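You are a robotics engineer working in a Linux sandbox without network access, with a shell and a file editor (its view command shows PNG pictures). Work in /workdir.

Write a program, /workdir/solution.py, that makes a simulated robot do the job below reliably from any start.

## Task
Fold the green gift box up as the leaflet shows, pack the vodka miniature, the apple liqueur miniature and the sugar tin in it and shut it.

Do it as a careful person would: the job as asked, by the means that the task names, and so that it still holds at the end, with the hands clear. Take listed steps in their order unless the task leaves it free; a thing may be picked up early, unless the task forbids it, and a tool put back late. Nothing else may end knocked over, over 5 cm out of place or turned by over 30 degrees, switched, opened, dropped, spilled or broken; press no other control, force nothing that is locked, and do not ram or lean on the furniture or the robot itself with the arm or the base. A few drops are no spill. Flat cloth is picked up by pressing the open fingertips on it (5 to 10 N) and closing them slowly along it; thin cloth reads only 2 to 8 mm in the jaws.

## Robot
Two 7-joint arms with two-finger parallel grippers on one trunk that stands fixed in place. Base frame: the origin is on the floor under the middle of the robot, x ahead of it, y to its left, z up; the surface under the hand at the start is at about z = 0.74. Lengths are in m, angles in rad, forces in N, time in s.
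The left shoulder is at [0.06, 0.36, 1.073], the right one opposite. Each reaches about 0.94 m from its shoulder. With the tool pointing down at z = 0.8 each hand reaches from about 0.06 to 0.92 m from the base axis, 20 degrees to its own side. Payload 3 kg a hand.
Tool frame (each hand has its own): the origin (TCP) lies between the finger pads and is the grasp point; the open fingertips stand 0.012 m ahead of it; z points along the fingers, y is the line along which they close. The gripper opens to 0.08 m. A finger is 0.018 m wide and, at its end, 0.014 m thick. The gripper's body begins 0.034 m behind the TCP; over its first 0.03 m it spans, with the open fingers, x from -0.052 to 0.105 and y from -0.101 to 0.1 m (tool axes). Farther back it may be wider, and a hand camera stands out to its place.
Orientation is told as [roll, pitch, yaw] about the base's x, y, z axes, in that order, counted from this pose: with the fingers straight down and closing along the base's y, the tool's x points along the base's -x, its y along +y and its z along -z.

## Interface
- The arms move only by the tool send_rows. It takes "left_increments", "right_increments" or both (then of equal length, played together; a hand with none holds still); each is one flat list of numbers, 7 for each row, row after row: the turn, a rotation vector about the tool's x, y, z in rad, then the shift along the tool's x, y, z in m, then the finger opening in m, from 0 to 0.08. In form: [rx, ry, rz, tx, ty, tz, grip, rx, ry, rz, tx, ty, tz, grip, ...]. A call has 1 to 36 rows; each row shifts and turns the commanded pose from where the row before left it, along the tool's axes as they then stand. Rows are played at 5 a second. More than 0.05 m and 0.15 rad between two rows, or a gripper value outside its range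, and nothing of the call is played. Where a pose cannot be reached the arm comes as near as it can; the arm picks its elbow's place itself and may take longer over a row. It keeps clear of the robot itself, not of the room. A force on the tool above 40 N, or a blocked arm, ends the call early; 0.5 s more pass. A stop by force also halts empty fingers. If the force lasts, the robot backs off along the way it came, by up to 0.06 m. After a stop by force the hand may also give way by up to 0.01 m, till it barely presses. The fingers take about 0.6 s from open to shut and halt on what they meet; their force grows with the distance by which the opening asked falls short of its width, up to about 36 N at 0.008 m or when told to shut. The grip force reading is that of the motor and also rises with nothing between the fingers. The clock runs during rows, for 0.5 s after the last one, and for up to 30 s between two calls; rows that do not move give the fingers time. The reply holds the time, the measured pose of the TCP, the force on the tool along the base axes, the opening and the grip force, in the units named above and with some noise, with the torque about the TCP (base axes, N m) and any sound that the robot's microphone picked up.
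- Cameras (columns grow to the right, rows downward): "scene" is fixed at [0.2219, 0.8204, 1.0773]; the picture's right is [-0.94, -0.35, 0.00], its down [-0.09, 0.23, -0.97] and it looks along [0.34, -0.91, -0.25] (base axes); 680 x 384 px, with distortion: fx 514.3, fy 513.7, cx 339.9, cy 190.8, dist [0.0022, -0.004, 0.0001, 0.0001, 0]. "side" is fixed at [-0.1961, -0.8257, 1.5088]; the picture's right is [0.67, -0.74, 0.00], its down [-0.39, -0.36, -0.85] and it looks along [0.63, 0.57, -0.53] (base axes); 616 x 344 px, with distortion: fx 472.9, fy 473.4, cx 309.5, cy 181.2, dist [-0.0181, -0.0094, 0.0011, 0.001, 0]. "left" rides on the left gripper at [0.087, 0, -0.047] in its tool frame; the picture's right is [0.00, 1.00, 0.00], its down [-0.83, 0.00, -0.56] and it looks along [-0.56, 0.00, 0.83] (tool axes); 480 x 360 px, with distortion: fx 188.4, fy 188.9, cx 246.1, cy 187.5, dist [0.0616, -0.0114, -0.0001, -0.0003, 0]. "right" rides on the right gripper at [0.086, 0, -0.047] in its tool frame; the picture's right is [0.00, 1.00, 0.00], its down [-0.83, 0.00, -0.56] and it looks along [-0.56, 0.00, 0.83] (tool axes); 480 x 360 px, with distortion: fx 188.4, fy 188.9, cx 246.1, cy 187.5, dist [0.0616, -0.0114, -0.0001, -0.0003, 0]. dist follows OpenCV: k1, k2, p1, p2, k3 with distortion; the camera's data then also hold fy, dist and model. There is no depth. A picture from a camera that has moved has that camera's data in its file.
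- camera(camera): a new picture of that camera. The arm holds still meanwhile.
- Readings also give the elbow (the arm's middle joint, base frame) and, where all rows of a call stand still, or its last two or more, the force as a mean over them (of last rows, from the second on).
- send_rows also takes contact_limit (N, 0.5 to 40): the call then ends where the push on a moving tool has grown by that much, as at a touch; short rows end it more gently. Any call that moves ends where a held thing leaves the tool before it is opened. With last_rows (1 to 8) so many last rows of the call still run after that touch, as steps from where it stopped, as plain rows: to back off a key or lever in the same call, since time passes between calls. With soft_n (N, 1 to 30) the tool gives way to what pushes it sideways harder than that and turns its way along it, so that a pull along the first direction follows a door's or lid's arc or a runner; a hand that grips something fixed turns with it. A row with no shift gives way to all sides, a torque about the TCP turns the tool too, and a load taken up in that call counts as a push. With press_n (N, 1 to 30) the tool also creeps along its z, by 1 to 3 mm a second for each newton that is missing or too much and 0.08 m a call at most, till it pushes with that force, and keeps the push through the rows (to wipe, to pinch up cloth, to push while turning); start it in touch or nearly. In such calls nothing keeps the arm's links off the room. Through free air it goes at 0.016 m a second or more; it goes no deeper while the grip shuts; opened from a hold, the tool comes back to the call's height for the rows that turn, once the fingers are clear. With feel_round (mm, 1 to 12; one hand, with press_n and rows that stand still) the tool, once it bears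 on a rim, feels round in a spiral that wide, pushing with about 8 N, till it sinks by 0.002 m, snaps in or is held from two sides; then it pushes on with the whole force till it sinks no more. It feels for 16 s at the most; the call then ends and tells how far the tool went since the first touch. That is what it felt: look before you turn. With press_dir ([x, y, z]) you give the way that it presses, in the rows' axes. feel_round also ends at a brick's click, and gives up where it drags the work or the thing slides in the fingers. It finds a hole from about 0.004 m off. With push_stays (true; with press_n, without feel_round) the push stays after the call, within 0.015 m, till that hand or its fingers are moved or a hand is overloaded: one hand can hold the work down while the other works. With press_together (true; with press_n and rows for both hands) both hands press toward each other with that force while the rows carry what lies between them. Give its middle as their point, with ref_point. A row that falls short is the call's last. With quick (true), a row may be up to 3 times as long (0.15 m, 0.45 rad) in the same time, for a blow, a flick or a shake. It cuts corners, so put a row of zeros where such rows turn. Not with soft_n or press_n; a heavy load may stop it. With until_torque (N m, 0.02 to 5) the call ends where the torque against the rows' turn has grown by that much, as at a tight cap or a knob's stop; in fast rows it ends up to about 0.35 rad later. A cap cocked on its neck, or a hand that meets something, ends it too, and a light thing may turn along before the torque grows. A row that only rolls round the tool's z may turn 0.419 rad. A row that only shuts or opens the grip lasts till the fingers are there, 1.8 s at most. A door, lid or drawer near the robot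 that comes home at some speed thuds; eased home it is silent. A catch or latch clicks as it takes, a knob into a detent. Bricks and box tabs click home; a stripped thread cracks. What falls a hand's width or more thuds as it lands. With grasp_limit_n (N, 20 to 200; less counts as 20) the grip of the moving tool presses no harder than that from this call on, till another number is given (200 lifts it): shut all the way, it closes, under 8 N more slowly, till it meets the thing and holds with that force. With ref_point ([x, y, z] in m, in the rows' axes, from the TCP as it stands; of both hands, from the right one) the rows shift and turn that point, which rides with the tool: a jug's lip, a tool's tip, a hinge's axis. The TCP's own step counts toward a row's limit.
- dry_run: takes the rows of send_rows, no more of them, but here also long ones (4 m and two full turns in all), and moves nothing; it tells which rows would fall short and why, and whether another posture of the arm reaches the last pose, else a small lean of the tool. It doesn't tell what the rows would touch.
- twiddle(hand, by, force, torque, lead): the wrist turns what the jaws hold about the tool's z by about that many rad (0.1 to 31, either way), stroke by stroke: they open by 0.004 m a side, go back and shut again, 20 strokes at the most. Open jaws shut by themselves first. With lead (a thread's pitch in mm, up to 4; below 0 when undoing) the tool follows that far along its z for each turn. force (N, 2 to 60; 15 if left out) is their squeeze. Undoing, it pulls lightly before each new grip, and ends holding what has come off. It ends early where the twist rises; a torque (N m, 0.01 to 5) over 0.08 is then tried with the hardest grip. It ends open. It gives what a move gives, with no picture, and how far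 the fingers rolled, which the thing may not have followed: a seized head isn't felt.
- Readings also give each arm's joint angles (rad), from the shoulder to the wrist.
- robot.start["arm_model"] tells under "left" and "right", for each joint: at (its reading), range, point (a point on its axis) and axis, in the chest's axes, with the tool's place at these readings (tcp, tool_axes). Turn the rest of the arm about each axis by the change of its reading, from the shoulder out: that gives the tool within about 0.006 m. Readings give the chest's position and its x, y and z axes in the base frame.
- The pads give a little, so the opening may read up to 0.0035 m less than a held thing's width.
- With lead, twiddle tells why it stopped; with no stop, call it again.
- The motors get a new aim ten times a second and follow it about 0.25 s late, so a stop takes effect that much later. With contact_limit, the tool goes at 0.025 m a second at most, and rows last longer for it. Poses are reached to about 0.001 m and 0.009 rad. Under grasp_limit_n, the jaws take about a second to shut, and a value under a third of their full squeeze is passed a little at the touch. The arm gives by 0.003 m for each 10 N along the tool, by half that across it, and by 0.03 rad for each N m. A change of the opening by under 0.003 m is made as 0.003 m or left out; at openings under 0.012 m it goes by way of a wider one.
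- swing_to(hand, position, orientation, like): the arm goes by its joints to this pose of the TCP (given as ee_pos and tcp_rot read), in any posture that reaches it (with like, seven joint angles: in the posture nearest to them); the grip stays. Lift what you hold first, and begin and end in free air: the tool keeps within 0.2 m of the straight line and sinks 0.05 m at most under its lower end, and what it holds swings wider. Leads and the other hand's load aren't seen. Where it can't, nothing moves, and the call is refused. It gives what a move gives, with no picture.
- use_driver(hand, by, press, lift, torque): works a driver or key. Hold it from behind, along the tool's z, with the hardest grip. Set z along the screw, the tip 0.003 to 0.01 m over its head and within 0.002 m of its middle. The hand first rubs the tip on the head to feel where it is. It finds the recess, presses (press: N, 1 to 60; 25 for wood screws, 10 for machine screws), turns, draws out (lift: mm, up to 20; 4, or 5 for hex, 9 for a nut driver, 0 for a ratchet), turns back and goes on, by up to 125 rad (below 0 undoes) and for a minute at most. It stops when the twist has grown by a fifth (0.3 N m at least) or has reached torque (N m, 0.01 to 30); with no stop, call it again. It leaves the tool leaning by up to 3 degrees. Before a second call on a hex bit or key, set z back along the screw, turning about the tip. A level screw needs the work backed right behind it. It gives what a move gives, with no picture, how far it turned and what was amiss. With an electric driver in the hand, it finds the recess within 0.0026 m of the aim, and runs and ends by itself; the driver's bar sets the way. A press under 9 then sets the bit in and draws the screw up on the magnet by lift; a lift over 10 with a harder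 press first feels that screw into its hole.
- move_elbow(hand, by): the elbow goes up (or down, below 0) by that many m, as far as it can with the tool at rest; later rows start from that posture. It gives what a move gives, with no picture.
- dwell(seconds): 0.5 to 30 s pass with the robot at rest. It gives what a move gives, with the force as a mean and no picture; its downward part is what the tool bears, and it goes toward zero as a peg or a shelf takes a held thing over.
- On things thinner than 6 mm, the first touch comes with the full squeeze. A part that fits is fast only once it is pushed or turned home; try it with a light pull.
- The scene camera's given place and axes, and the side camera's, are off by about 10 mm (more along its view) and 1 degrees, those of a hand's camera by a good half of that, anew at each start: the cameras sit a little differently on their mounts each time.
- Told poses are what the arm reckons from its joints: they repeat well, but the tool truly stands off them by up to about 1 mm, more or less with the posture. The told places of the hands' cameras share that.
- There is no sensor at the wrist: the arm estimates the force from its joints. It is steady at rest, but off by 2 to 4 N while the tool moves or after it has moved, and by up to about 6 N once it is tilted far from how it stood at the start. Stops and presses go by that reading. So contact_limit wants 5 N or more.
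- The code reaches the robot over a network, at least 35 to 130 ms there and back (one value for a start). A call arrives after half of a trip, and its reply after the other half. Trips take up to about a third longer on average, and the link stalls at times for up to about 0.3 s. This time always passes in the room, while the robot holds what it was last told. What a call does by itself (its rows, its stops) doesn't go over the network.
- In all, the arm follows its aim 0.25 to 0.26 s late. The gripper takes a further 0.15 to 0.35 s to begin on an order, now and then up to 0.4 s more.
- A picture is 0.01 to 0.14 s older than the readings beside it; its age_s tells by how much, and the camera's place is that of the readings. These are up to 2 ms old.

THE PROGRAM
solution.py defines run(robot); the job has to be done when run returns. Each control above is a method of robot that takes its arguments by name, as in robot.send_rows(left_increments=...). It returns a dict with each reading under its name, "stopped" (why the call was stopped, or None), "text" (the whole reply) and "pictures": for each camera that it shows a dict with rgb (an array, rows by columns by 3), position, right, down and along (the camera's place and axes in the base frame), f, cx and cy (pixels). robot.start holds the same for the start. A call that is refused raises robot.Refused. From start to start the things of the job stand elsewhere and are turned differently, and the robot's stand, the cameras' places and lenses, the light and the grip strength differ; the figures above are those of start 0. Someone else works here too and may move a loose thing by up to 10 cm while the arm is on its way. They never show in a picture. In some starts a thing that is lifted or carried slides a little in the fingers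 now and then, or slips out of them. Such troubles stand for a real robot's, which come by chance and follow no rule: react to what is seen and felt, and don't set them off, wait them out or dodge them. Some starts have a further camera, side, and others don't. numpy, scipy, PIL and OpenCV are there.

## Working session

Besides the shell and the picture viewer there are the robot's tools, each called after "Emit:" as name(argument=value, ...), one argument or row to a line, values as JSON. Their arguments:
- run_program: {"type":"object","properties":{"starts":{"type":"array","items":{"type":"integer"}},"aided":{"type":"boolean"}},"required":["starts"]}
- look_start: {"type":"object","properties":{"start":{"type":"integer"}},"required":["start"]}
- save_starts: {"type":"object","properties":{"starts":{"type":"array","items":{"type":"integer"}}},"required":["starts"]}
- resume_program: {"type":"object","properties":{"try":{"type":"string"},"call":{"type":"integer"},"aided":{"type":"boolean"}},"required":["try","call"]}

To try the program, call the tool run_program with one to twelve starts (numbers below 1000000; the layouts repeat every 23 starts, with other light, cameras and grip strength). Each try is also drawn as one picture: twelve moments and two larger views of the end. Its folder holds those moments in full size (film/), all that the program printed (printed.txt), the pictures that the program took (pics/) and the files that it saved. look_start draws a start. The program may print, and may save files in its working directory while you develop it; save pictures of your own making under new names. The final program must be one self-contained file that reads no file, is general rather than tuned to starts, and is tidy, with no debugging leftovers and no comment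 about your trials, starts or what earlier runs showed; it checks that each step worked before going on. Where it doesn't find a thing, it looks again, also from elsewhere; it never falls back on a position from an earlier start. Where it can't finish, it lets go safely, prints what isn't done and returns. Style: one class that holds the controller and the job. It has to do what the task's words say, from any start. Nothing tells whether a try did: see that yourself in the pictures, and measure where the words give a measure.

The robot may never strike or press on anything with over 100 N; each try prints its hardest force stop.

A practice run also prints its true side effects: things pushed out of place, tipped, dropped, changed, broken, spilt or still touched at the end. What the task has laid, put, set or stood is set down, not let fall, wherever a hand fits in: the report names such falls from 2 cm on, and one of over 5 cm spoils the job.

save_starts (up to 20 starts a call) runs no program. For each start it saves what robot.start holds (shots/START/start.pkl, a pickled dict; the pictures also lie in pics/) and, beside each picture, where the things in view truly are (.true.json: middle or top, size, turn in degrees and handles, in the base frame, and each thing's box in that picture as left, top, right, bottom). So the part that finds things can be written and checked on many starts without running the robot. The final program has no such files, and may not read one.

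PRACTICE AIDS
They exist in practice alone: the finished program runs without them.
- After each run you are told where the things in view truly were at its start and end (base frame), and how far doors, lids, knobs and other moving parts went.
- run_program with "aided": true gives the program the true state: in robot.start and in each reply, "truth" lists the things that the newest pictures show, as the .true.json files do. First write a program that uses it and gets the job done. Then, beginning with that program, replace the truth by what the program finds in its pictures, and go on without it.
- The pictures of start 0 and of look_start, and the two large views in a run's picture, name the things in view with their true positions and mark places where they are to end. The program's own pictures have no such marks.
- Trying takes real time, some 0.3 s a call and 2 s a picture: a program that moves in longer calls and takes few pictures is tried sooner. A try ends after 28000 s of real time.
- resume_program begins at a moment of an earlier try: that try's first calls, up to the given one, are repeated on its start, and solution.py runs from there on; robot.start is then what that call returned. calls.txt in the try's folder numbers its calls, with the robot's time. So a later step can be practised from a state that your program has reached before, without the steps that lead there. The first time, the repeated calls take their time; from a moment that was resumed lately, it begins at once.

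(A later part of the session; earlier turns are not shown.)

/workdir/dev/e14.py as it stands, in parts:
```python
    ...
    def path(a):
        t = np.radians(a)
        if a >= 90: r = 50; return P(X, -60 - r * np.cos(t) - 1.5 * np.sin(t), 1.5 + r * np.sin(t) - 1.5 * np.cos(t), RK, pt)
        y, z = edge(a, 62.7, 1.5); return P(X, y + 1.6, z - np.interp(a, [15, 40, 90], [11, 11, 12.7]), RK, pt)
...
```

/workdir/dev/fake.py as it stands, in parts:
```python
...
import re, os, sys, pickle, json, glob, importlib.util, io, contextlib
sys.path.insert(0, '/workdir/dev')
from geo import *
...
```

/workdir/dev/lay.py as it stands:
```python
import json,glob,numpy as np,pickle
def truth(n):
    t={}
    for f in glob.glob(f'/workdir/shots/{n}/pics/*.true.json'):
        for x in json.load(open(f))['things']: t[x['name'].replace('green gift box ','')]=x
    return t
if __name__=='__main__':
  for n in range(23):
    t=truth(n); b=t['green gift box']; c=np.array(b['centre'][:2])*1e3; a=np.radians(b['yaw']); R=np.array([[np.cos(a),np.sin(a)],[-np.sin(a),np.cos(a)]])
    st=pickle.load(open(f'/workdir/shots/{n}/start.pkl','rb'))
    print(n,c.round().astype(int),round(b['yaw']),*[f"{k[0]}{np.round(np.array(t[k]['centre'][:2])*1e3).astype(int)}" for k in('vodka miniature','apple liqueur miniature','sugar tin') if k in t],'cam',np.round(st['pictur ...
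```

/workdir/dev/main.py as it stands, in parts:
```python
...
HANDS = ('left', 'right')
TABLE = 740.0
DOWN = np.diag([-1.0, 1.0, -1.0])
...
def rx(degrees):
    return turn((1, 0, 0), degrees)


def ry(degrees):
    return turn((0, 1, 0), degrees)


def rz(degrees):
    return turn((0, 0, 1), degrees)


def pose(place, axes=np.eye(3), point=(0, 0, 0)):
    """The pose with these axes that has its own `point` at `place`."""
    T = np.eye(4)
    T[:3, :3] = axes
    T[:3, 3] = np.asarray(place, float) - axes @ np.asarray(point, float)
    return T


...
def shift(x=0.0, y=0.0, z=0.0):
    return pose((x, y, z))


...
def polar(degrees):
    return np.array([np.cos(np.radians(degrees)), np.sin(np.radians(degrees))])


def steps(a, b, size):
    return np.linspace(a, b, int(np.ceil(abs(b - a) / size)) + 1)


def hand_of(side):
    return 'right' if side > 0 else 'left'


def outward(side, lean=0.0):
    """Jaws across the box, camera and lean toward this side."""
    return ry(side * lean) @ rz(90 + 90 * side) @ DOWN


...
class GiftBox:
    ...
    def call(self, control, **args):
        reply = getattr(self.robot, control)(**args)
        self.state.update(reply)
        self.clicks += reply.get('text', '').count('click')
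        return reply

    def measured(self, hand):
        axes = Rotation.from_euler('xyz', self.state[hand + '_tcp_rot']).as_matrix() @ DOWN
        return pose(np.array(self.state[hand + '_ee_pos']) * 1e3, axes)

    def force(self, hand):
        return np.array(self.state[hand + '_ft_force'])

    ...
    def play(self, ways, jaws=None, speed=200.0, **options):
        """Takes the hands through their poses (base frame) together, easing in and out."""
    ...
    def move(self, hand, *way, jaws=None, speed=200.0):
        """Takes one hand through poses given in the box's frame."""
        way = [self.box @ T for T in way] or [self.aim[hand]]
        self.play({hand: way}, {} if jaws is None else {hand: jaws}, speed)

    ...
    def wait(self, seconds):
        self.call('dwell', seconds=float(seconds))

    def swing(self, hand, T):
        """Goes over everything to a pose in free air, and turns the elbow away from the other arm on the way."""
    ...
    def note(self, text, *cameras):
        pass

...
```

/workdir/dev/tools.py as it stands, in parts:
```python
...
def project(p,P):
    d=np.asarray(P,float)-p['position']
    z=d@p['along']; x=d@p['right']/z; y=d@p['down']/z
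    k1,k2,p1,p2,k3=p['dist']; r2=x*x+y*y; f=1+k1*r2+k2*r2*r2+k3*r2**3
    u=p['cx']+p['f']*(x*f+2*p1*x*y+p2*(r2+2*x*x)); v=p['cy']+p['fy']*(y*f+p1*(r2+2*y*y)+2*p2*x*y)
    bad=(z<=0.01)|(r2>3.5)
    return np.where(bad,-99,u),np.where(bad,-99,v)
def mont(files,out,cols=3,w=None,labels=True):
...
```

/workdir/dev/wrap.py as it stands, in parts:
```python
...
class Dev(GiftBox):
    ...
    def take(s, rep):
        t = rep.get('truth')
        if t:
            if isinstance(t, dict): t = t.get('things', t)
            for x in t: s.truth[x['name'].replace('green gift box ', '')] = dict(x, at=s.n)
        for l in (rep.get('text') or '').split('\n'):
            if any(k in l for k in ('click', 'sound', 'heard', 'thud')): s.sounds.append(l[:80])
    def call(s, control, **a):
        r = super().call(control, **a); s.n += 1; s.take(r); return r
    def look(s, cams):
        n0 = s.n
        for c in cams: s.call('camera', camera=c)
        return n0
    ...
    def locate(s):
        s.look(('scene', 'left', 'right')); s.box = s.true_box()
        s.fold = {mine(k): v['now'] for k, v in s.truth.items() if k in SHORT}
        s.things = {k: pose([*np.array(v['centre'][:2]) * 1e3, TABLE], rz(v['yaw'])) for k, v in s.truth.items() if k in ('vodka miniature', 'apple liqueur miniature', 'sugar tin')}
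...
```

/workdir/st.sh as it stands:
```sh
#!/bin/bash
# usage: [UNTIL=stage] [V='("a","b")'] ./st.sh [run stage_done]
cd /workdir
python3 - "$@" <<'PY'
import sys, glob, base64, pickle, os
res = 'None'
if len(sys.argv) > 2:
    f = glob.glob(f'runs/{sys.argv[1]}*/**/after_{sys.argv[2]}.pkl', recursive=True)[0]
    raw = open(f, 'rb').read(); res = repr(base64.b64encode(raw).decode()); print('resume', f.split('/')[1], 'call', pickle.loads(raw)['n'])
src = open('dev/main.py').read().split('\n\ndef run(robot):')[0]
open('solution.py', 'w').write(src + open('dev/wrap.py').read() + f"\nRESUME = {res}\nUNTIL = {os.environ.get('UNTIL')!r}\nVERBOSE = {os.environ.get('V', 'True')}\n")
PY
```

View /workdir/v/m.png

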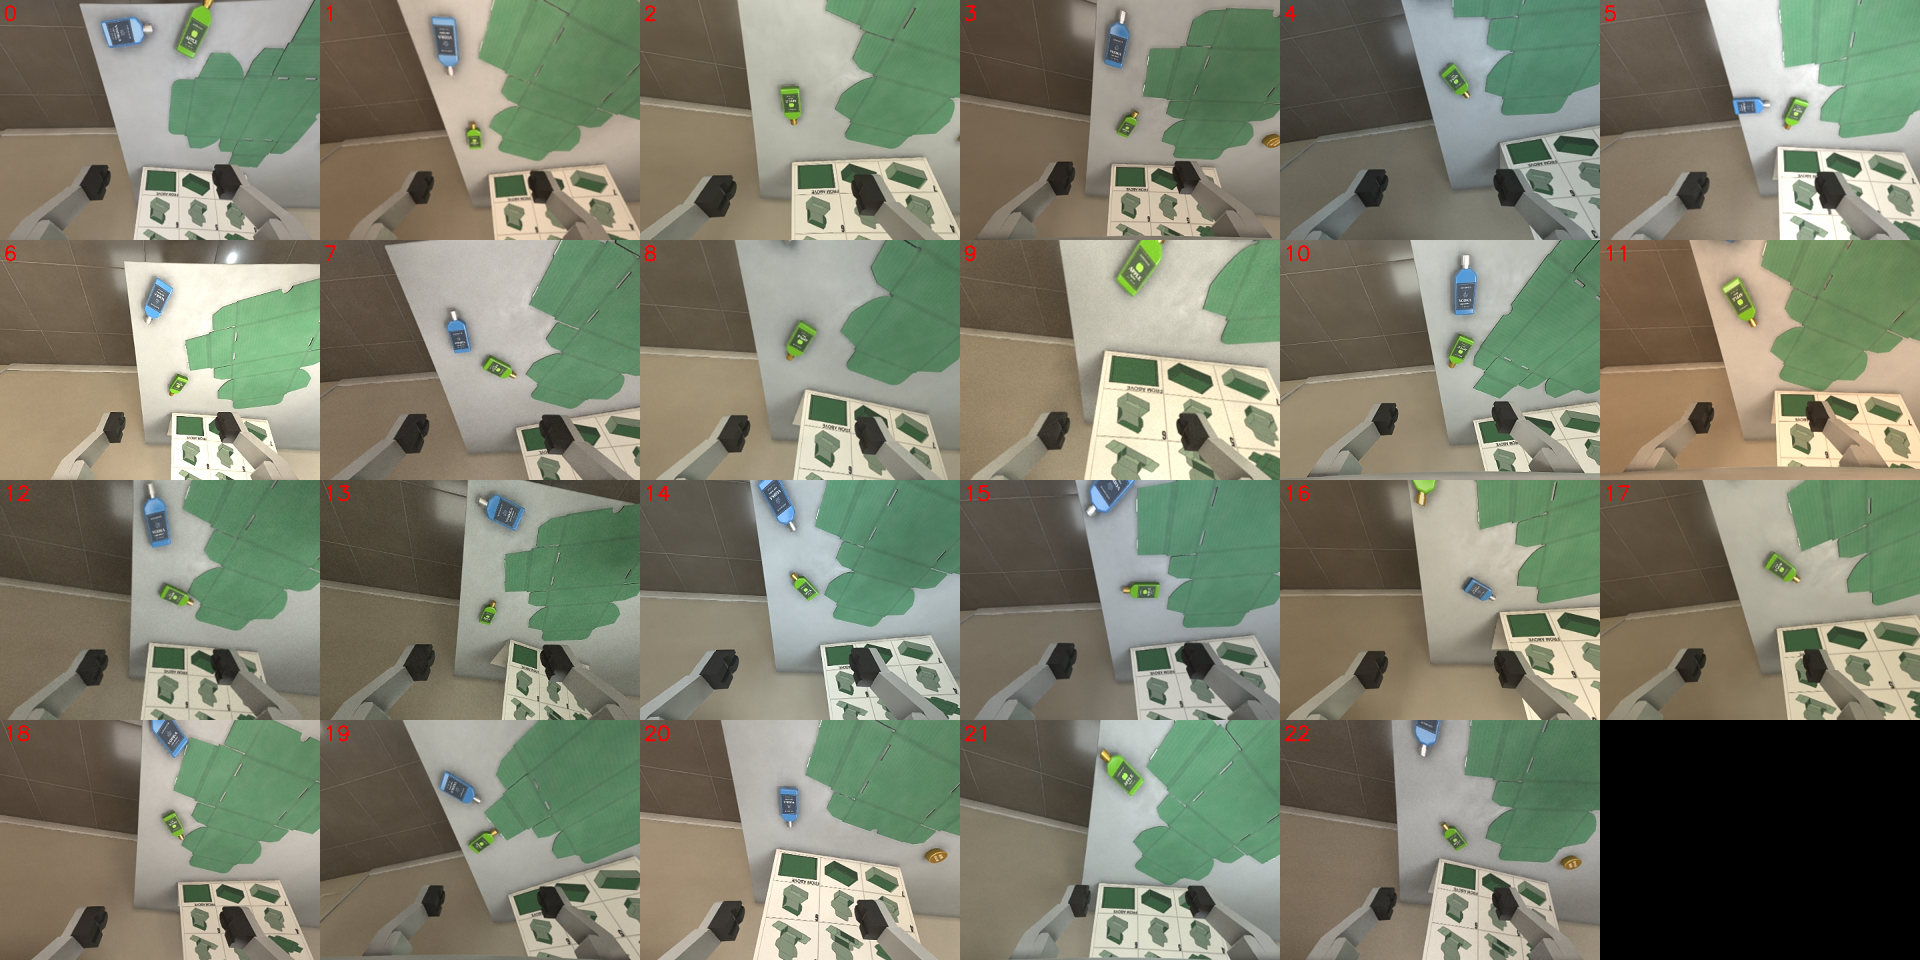

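Emit:
save_starts(
  starts=[23,33,42,43,44,46,49,52,55,59,63,66,69,72,79,89],
)

```text
shots/23: start.pkl, pics/000_scene.true.json, pics/000_right.true.json, pics/000_left.true.json, pics/000_side.true.json
shots/33: start.pkl, pics/000_scene.true.json, pics/000_right.true.json, pics/000_left.true.json, pics/000_side.true.json
shots/42: start.pkl, pics/000_scene.true.json, pics/000_right.true.json, pics/000_left.true.json, pics/000_side.true.json
shots/43: start.pkl, pics/000_scene.true.json, pics/000_right.true.json, pics/000_left.true.json, pics/000_side.true.json
shots/44: start.pkl, pics/000_scene.true.json, pics/000_right.true.json, pics/000_left.true.json, pics/000_side.true.json
shots/46: start.pkl, pics/000_scene.true.json, pics/000_right.true.json, pics/000_left.true.json, pics/000_side.true.json
shots/49: start.pkl, pics/000_scene.true.json, pics/000_right.true.json, pics/000_left.true.json, pics/000_side.true.json
shots/52: start.pkl, pics/000_scene.true.json, pics/000_right.true.json, pics/000_left.true.json, pics/000_side.true.json
shots/55: start.pkl, pics/000_scene.true.json, pics/000_right.true.json, pics/000_left.true.json, pics/000_side.true.json
shots/59: start.pkl, pics/000_scene.true.json, pics/000_right.true.json, pics/000_left.true.json, pics/000_side.true.json
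shots/63: start.pkl, pics/000_scene.true.json, pics/000_right.true.json, pics/000_left.true.json, pics/000_side.true.json
shots/66: start.pkl, pics/000_scene.true.json, pics/000_right.true.json, pics/000_left.true.json, pics/000_side.true.json
shots/69: start.pkl, pics/000_scene.true.json, pics/000_right.true.json, pics/000_left.true.json, pics/000_side.true.json
shots/72: start.pkl, pics/000_scene.true.json, pics/000_right.true.json, pics/000_left.true.json, pics/000_side.true.json
shots/79: start.pkl, pics/000_scene.true.json, pics/000_right.true.json, pics/000_left.true.json, pics/000_side.true.json
shots/89: start.pkl, pics/000_scene.true.json, pics/000_right.true.json, pics/000_left.true.json, pics/000_side.true.json
```

```bash
cd /workdir && cat > /tmp/a.py <<'EOF'
import sys; sys.path.insert(0,'dev')
from lay import *
for n in (0,23,46,69,10,33,79,20,43,66,89,3,49,72):
    t=truth(n); b=t['green gift box']; st=pickle.load(open(f'shots/{n}/start.pkl','rb'))
    print(n,np.round(np.array(b['centre'])*1e3,1),b['yaw'],b['size'],*[f"{k[0]}{np.round(np.array(t[k]['centre'])*1e3).astype(int)} {t[k].get('yaw')}" for k in('vodka miniature','sugar tin') if k in t], np.round(st['left_ee_pos'],2), np.round(st['pictures']['scene']['position'],2), st['pictures']['left']['rgb'].shape, st['pictures']['left']['f'], st['pictures']['scene']['rgb'].shape)
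print({k:(v if k!='rgb' else 0) for k,v in st['pictures']['left'].items()})
print(st.keys()); print(st['text'][:1500])
EOF
python3 /tmp/a.py
```

```text
0 [609.  87. 741.] 177.0 [0.206, 0.123, 0.003] v[ 418 -301  750] 7.0 s[715 314 749] -162.0 [0.6  0.3  1.01] [0.22 0.82 1.08] (360, 480, 3) 188.4 (384, 680, 3)
23 [609.  87. 741.] 177.0 [0.206, 0.123, 0.003] v[ 418 -301  750] 7.0 s[715 314 749] -162.0 [0.53 0.29 1.04] [0.09 1.12 1.21] (360, 480, 3) 188.4 (384, 680, 3)
46 [609.  87. 741.] 177.0 [0.206, 0.123, 0.003] v[ 418 -301  750] 7.0 s[715 314 749] -162.0 [0.49 0.21 0.97] [-0.03 -0.61  1.28] (360, 480, 3) 188.4 (384, 680, 3)
69 [609.  87. 741.] 177.0 [0.206, 0.123, 0.003] v[ 418 -301  750] 7.0 s[715 314 749] -162.0 [0.48 0.27 0.98] [ 0.25 -0.84  1.05] (360, 480, 3) 188.4 (384, 680, 3)
10 [568.  20. 741.] -27.0 [0.206, 0.123, 0.003] v[ 467 -190  750] 92.0 s[572 376 749] -139.0 [0.53 0.27 0.99] [0.01 0.8  1.06] (360, 480, 3) 188.4 (384, 680, 3)
33 [568.  20. 741.] -27.0 [0.206, 0.123, 0.003] v[ 467 -190  750] 92.0 s[572 376 749] -139.0 [0.62 0.24 1.03] [ 0.14 -0.71  1.08] (360, 480, 3) 188.4 (384, 680, 3)
79 [568.  20. 741.] -27.0 [0.206, 0.123, 0.003] v[ 467 -190  750] 92.0 s[572 376 749] -139.0 [0.6  0.32 1.  ] [0.18 0.86 1.21] (360, 480, 3) 188.4 (384, 680, 3)
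20 [554. -59. 741.] 70.0 [0.206, 0.123, 0.003] v[ 599 -337  750] -93.0 s[750 105 749] 44.0 [0.64 0.18 0.99] [ 0.24 -0.82  1.05] (360, 480, 3) 188.4 (384, 680, 3)
43 [554. -59. 741.] 70.0 [0.206, 0.123, 0.003] v[ 599 -337  750] -93.0 s[750 105 749] 44.0 [0.63 0.17 1.04] [ 0.16 -0.81  1.05] (360, 480, 3) 188.4 (384, 680, 3)
66 [554. -59. 741.] 70.0 [0.206, 0.123, 0.003] v[ 599 -337  750] -93.0 s[750 105 749] 44.0 [0.5  0.15 1.02] [0.21 0.65 1.04] (360, 480, 3) 188.4 (384, 680, 3)
89 [554. -59. 741.] 70.0 [0.206, 0.123, 0.003] v[ 599 -337  750] -93.0 s[750 105 749] 44.0 [0.64 0.19 1.03] [0.32 0.69 1.07] (360, 480, 3) 188.4 (384, 680, 3)
3 [ 383. -113.  741.] -93.0 [0.206, 0.123, 0.003] v[ 303 -418  750] 75.0 s[583  87 749] -23.0 [0.56 0.03 1.07] [0.11 0.93 1.39] (360, 480, 3) 188.4 (384, 680, 3)
49 [ 383. -113.  741.] -93.0 [0.206, 0.123, 0.003] v[ 303 -418  750] 75.0 s[583  87 749] -23.0 [0.6  0.   1.05] [0.34 0.65 1.23] (360, 480, 3) 188.4 (384, 680, 3)
72 [ 383. -113.  741.] -93.0 [0.206, 0.123, 0.003] v[ 303 -418  750] 75.0 s[583  87 749] -23.0 [ 0.48 -0.04  1.  ] [0.16 0.94 1.4 ] (360, 480, 3) 188.4 (384, 680, 3)
{'position': array([ 0.3982, -0.0364,  1.0462]), 'right': array([ 2.0e-04,  1.0e+00, -1.3e-03]), 'down': array([8.260e-01, 6.000e-04, 5.636e-01]), 'along': array([ 0.5636, -0.0012, -0.826 ]), 'f': 188.4, 'cx': 246.1, 'cy': 187.5, 'fy': 188.9, 'dist': array([ 0.0616, -0.0114, -0.0001, -0.0003,  0.    ]), 'model': 'radial', 'age_s': 0.045, 'rgb': 0}
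dict_keys(['stopped', 'text', 'clock', 'left_ee_pos', 'left_tcp_rot', 'left_ft_force', 'left_torque', 'left_grip_width', 'left_gripper_force', 'left_joint angles', 'left_elbow', 'right_ee_pos', 'right_tcp_rot', 'right_ft_force', 'right_torque', 'right_grip_width', 'right_gripper_force', 'right_joint angles', 'right_elbow', 'chest position', 'chest axes', 'pictures', 'arm_model'])
clock: 0.0
left_ee_pos: [0.4837, -0.0373, 0.9985]
left_tcp_rot: [0.0, 0.0, 0.0]
left_ft_force: [0.0, 0.0, 0.0]
left_torque: [0.0, 0.0, 0.0]
left_grip_width: 0.08
left_gripper_force: 0.1
left_joint angles: [0.67, 0.175, 0.087, 2.04, -0.019, 0.927, 0.766]
left_elbow: [0.1619, 0.2701, 1.3701]
right_ee_pos: [0.4009, -0.3747, 1.0183]
right_tcp_rot: [0.0, 0.0, 0.0]
right_ft_force: [0.0, 0.0, 0.0]
right_torque: [0.0, 0.0, 0.0]
right_grip_width: 0.08
right_gripper_force: 0.1
right_joint angles: [-0.089, -0.59, 0.047, 2.782, 0.033, 0.949, -0.068]
right_elbow: [-0.0469, -0.347, 1.381]
chest position: [-0.0001, -0.0, 1.073]
chest axes: [[1.0, 0.0, 0.0], [0.0, 1.0, 0.0], [0.0, 0.0, 1.0]]
```

```bash
cd /workdir && cat > dev/top.py <<'EOF'
import sys; sys.path.insert(0,'/workdir/dev')
from lay import *; from tools import *
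def top(n, res=4):
    st=pickle.load(open(f'/workdir/shots/{n}/start.pkl','rb'))
    xs=np.arange(1050,100,-res); ys=np.arange(700,-600,-res)
    X,Y=np.meshgrid(xs,ys,indexing='ij'); P=np.stack([X,Y,X*0+740],-1)/1e3
    out=np.zeros(X.shape+(3,),np.uint8)
    for c in ('scene',):
        p=st['pictures'][c]; p={k:(np.array(v) if isinstance(v,list) else v) for k,v in p.items()}
        u,v=project(p,P); im=cv2.remap(np.asarray(p['rgb'])[...,::-1].copy(),u.astype('f'),v.astype('f'),cv2.INTER_LINEAR)
        out=im
    cv2.putText(out,str(n),(5,25),0,0.8,(0,0,255),2)
    for x in (160,400,600,800): cv2.line(out,(0,(1050-x)//res),(12,(1050-x)//res),(0,255,255),1)
    cv2.line(out,(700//res,0),(700//res,out.shape[0]),(0,255,255),1)
    return out
if __name__=='__main__': mont([top(n) for n in range(23)],'/workdir/v/m.png',6,325)
EOF
python3 dev/top.py
```

```text
(no output)
```

View /workdir/v/m.png

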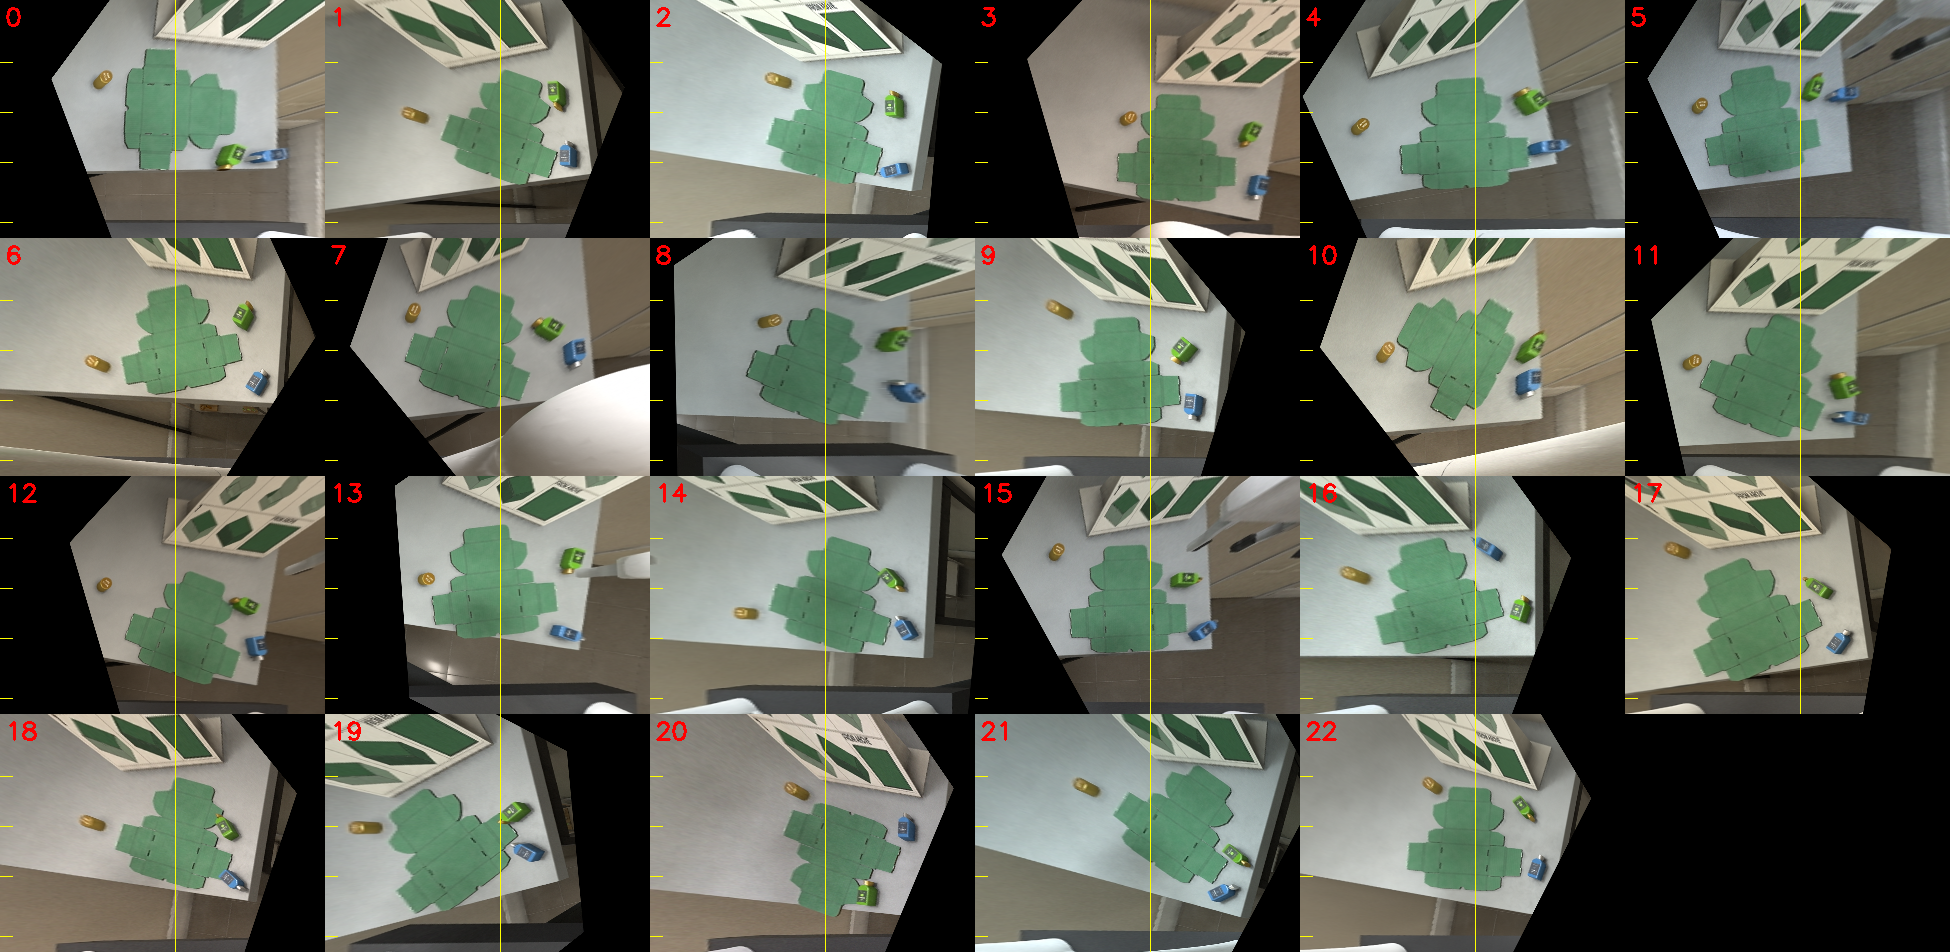

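```bash
cd /workdir
grep '^#\|==' runs/052_start15/printed.txt | cut -c1-170; ls runs/052_start15/pics | wc -l; ls runs/052_start15/pics | head -12; cat runs/052_start15/pics/$(ls runs/052_start15/pics | grep left.json | sed -n 3p); head -20 runs/052_start15/calls.txt | cut -c1-150
```

```text
#19 front held: box[1 4 1] F=144.6 lfe=-18.9 rfe=-18.9 | l w=80.0 F=[-1  4  9] r w=75.7 F=[-1 -4 11]
#24 front: box[1 3 2] F=85.8 lfe=-6.9 rfe=-6.9 | l w=80.0 F=[ 1  2 -2] r w=76.0 F=[0 0 0]
== front done at call 24, t=49.8
#46 back ear held: box[0 1 2] F=89.8 rbe=145.9 | l w=2.9 F=[ 1  1 -2] r w=0.0 F=[ 0 -1  2]
#50 back ear: box[0 1 2] rbe=86.2 | l w=2.9 F=[ 1  2 -1] r w=0.0 F=[0 1 1]
#56 front ear held: box[0 1 2] rfe=146.6 | l w=2.9 F=[ 1  1 -3] r w=0.0 F=[1 0 0]
#60 front ear: box[0 1 2] rfe=86.6 | l w=2.9 F=[ 1  1 -3] r w=0.0 F=[0 1 1]
== right_flaps done at call 68, t=128.0
#87 back ear held: box[0 1 2] lbe=146.7 ro=26.7 rt=7.4 | l w=0.0 F=[ 2  3 -1] r w=2.9 F=[ 1 -1  2]
#91 back ear: box[0 1 2] lbe=86.6 | l w=0.0 F=[ 2  3 -2] r w=2.9 F=[ 0 -2  0]
#97 front ear held: box[0 1 2] lfe=146.4 | l w=0.0 F=[ 1  3 -1] r w=2.9 F=[ 1 -1  1]
#101 front ear: box[0 1 2] lfe=86.4 | l w=0.0 F=[ 3  4 -1] r w=2.9 F=[ 0 -1  1]
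== left_flaps done at call 101, t=184.3
#127 back rests: box[0 0 2] B=25.5 ri=3.4 | l w=29.8 F=[ 1  1 -1] r w=2.9 F=[-1 -1  0]
== back done at call 132, t=242.8
#150 lean 1: box[-1  0  1] lbe=65.3 rfe=89.6 rbe=89.6 ro=90.0 rt=69.2 ri=110.8 | l w=2.9 F=[0 1 4] r w=9.2 F=[-1 -1  5]
#154 lean -8: box[0 0 2] rt=79.5 ri=100.8 | l w=2.9 F=[1 2 3] r w=10.7 F=[1 0 5] heard: click, click
#159 free: box[0 0 2] ri=99.5 | l w=2.9 F=[1 2 2] r w=39.6 F=[ 0 -1  1]
== right_side done at call 159, t=277.0
#197 lean 1: box[ 0 -1  2] lfe=89.7 lbe=89.7 lo=90.1 lt=67.1 li=112.8 | l w=9.1 F=[1 3 3] r w=2.9 F=[ 1 -1  1]
#201 lean -8: box[ 0 -1  2] lt=77.8 li=102.5 | l w=10.7 F=[-1  3  6] r w=2.9 F=[ 0  0 -2]
#205 lean 1: box[ 0 -1  2] lt=75.7 li=104.5 | l w=9.4 F=[1 3 3] r w=2.9 F=[ 1 -2  2]
#209 lean -8: box[0 0 2] lt=81.1 li=99.3 | l w=10.7 F=[-2  3  1] r w=2.9 F=[ 0 -2  0] heard: click, click
#214 free: box[1 0 2] li=98.0 lw=-1.4 | l w=39.6 F=[-2  1 -1] r w=2.9 F=[ 0 -1 -1]
== left_side done at call 214, t=358.1
== pack done at call 259, t=459.6
#274 wing held: box[-1 -1  2] B=89.2 tuck=1.9 lid=-3.0 rw=153.9 | l w=2.9 F=[-2  4  0] r w=0.0 F=[ 0 -1 -2]
#278 wing: box[0 2 1] tuck=0.2 lid=-1.4 rw=91.2 | l w=2.9 F=[0 3 0] r w=0.0 F=[-2  0 -1]
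#299 wing held: box[ 1 -2  2] tuck=1.7 lid=-3.0 lw=156.0 | l w=0.0 F=[ 2  5 -2] r w=2.9 F=[2 0 2]
#303 wing: box[0 2 2] tuck=-0.2 lid=-1.2 lw=92.4 | l w=0.0 F=[ 4  6 -1] r w=2.9 F=[0 1 0]
== wings done at call 303, t=546.1
#313 tuck held: box[2 9 1] tuck=95.4 lid=1.9 | l w=69.9 F=[1 6 4] r w=2.9 F=[ 1 -1 -2]
#319 tuck: box[2 9 1] B=90.0 tuck=55.2 | l w=69.9 F=[2 7 3] r w=39.9 F=[ 1 -2 -1]
== tuck done at call 319, t=582.9
#329 lid (71, 112): box[1 2 1] tuck=110.8 lid=66.9 | l w=70.1 F=[3 7 3] r w=40.8 F=[ 2 -5  2]
#337 lid free: box[1 0 1] B=91.2 tuck=88.6 lid=91.0 | l w=69.8 F=[3 5 1] r w=60.1 F=[-1 -1 -1]
#344 end: box[1 0 1]  | l w=69.9 F=[ 0  2 -2] r w=60.1 F=[2 0 0]
== lid done at call 344, t=623.0
266
000_left.json
000_left.png
000_right.json
000_right.png
000_scene.json
000_scene.png
000_side.json
000_side.png
001_scene.json
001_scene.png
002_left.json
002_left.png
{"position": [0.671, 0.2006, 0.8024], "right": [0.9982, 0.0604, 0.0011], "down": [0.0493, -0.8239, 0.5646], "along": [0.0349, -0.5635, -0.8253], "f": 188.4, "cx": 246.1, "cy": 187.5, "fy": 188.9, "dist": [0.0616, -0.0114, -0.0001, -0.0003, 0], "model": "radial", "age_s": 0.031}1 0.1 s camera
2 0.2 s camera
3 0.3 s camera
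4 2.9 s swing_to
5 6.6 s swing_to
6 9.8 s send_rows
7 11.2 s send_rows
8 13.4 s send_rows
9 17.1 s send_rows
10 19.7 s dwell
11 21.7 s send_rows
12 24.7 s send_rows
13 26.1 s send_rows
14 28.1 s send_rows
15 33.5 s send_rows
16 44.1 s dwell
17 44.2 s camera
18 44.3 s camera
19 44.4 s camera
20 47.2 s send_rows
```

```bash
cd /workdir && python3 dev/tools.py 052_start15 'pics/*left.png,pics/*right.png' 8 245 2 58
```

```text
/workdir/runs/052_start15 88
```

View /workdir/v/m.png

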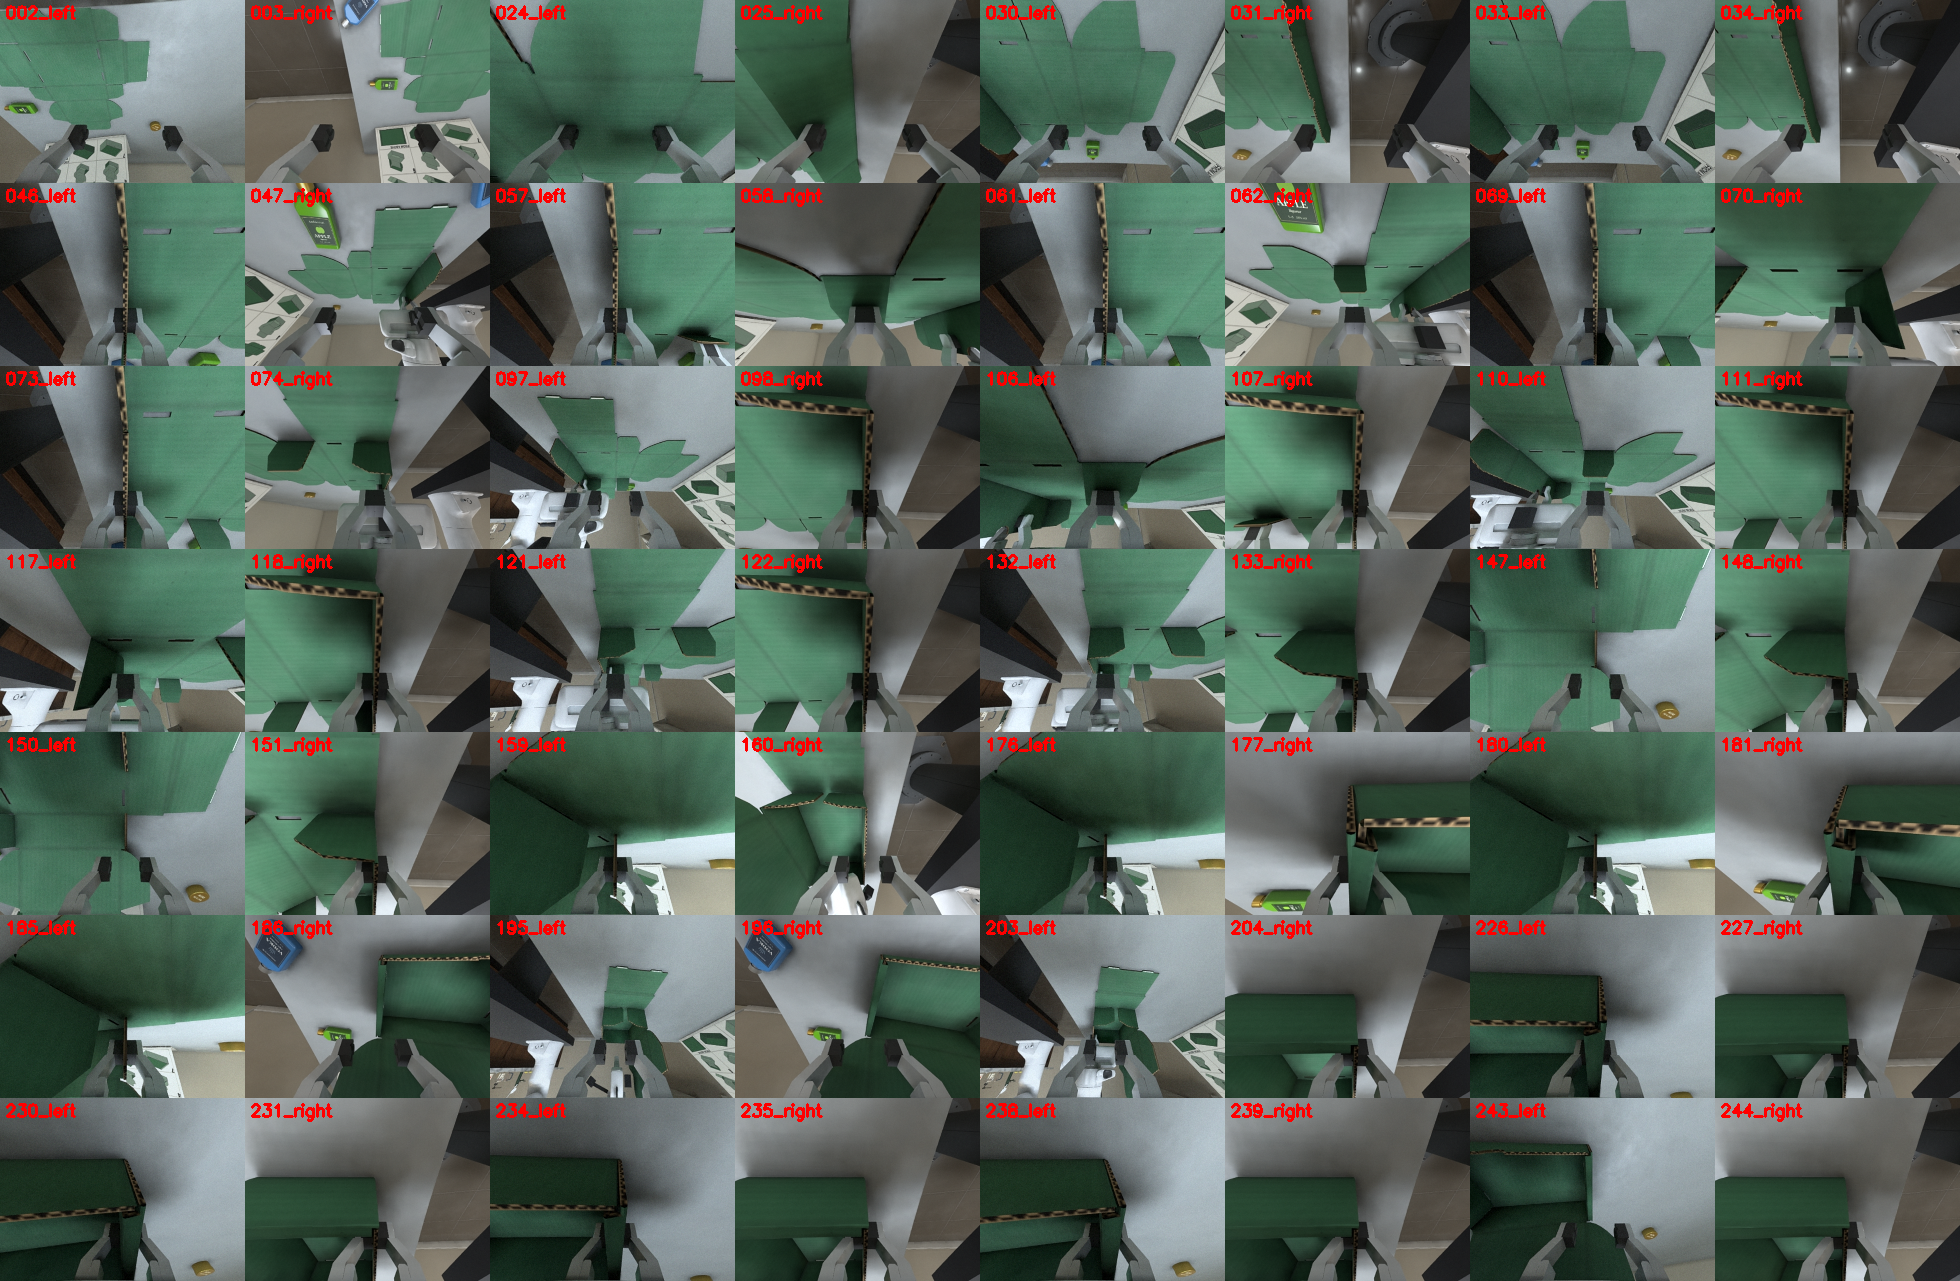

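```bash
cd /workdir && df -h . | tail -1 && python3 - <<'EOF'
s=open('dev/wrap.py').read()
s=s.replace("r = super().call(control, **a); s.n += 1; s.take(r); return r",
"""r = super().call(control, **a); s.n += 1; s.take(r)
        if control == 'camera' and type(s.robot).__name__ != 'Fake':
            with open('views.pkl', 'ab') as f: pickle.dump(dict(n=s.n, camera=a['camera'], state={k: v for k, v in s.state.items() if k not in ('pictures', 'text', 'truth', 'arm_model')}, truth=dict(s.truth), tag=getattr(s, 'tag', ''), box=s.box, fold=dict(s.fold)), f)
        return r""")
open('dev/wrap.py','w').write(s)
EOF
cat > dev/x1.py <<'EOF'

def run(robot):
    s = Dev(robot); s.locate(); c = s.box[:3, 3]
    try:
        for h, side in (('left', -1), ('right', 1)):
            s.swing(h, pose((430, -side * 230, TABLE + 380), ry(10) @ DOWN))
        s.tag = 'cal'; s.look(HANDS)
        for dx, dy, z, yaw, lean in ((-40, 130, 150, 0, 0), (40, 190, 130, 90, 15), (60, 90, 50, 90, 0)):
            s.play({hand_of(side): [pose(c + (dx, -side * dy, z), rz(side * yaw) @ ry(-lean) @ DOWN)] for side in (-1, 1)})
            s.look(HANDS)
        s.tag = ''
        def stop(y, z):
            return pose((-130, y, z), rx(-1.6) @ outward(-1), (0, 39, 12))
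        def finger(y, z):
            return pose((-80, y, z), outward(1), (0, -52, 12))
        s.play({'left': [s.box @ stop(125, 60)], 'right': [s.box @ shift(x=170) @ finger(-135, 60)]}, {'left': 78, 'right': 76})
        s.play({'left': [s.box @ stop(125, 8)], 'right': [s.box @ finger(-131, 40), s.box @ finger(-131, 5)]})
        s.note('above')
        s.move('left', stop(124.5, 2), stop(122.3, 0.6), stop(122.3, -3.5), speed=10)
        s.note('holder')
        s.move('right', finger(-131, -2), speed=10)
        print('touch', (np.linalg.inv(s.box) @ s.measured('right') @ (0, -52, 12, 1)).round(2), s.force('right'), 'stop', (np.linalg.inv(s.box) @ s.measured('left') @ (0, 39, 12, 1)).round(2))
        z0 = (np.linalg.inv(s.box) @ s.measured('right') @ (0, -52, 12, 1))[2] + 0.6
        s.move('right', finger(-131, z0 + 1), finger(-127, z0), speed=10)
        print('free', (np.linalg.inv(s.box) @ s.measured('right') @ (0, -52, 12, 1)).round(2), s.force('right'))
        def on_edge(angle, radius, below):
            c, n = polar(angle)
            return finger(-61.6 - radius * c - below * n, z0 + below + radius * n - below * c)
        R = 56
        s.move('right', on_edge(0, R, 1), speed=10)
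        print('pre', (np.linalg.inv(s.box) @ s.measured('right') @ (0, -52, 12, 1)).round(2), s.force('right'))
        a0 = 0
        for a in (6, 14, 28, 45):
            s.move('right', *[on_edge(b, R, 1) for b in steps(a0, a, 4)[1:]], speed=20); a0 = a
            s.note(f'lift {a}')
        s.wait(3)
        s.note('held')
        s.move('right', finger(-140, 50))
        s.note('rest')
    except Trouble as e:
        print('TROUBLE', e); s.note('trouble')
EOF
./st.sh && cat dev/x1.py >> solution.py && python3 dev/fake.py 13 9 6 18 && python3 -c "
import sys; sys.path.insert(0,'dev')
from main import *
print(outward(-1).round(), outward(1).round())"
```

```text
/dev/vda        252G  1.8G   80G   3% /

13 calls 52 t 32


9 calls 52 t 33


6 calls 52 t 32


18 calls 52 t 32
   call 37: reach err 0 near (12.5, 'l5b', 'body') low (40.8, 'left', 'body')
   call 41: reach err 0 near (0.0, 'l5b', 'body') low (40.8, 'left', 'body')
   call 49: reach err 0 near (0.0, 'l5b', 'body') low (40.8, 'left', 'body')
[[-1.  0.  0.]
 [ 0.  1.  0.]
 [ 0.  0. -1.]] [[ 1. -0.  0.]
 [-0. -1.  0.]
 [ 0.  0. -1.]]
```

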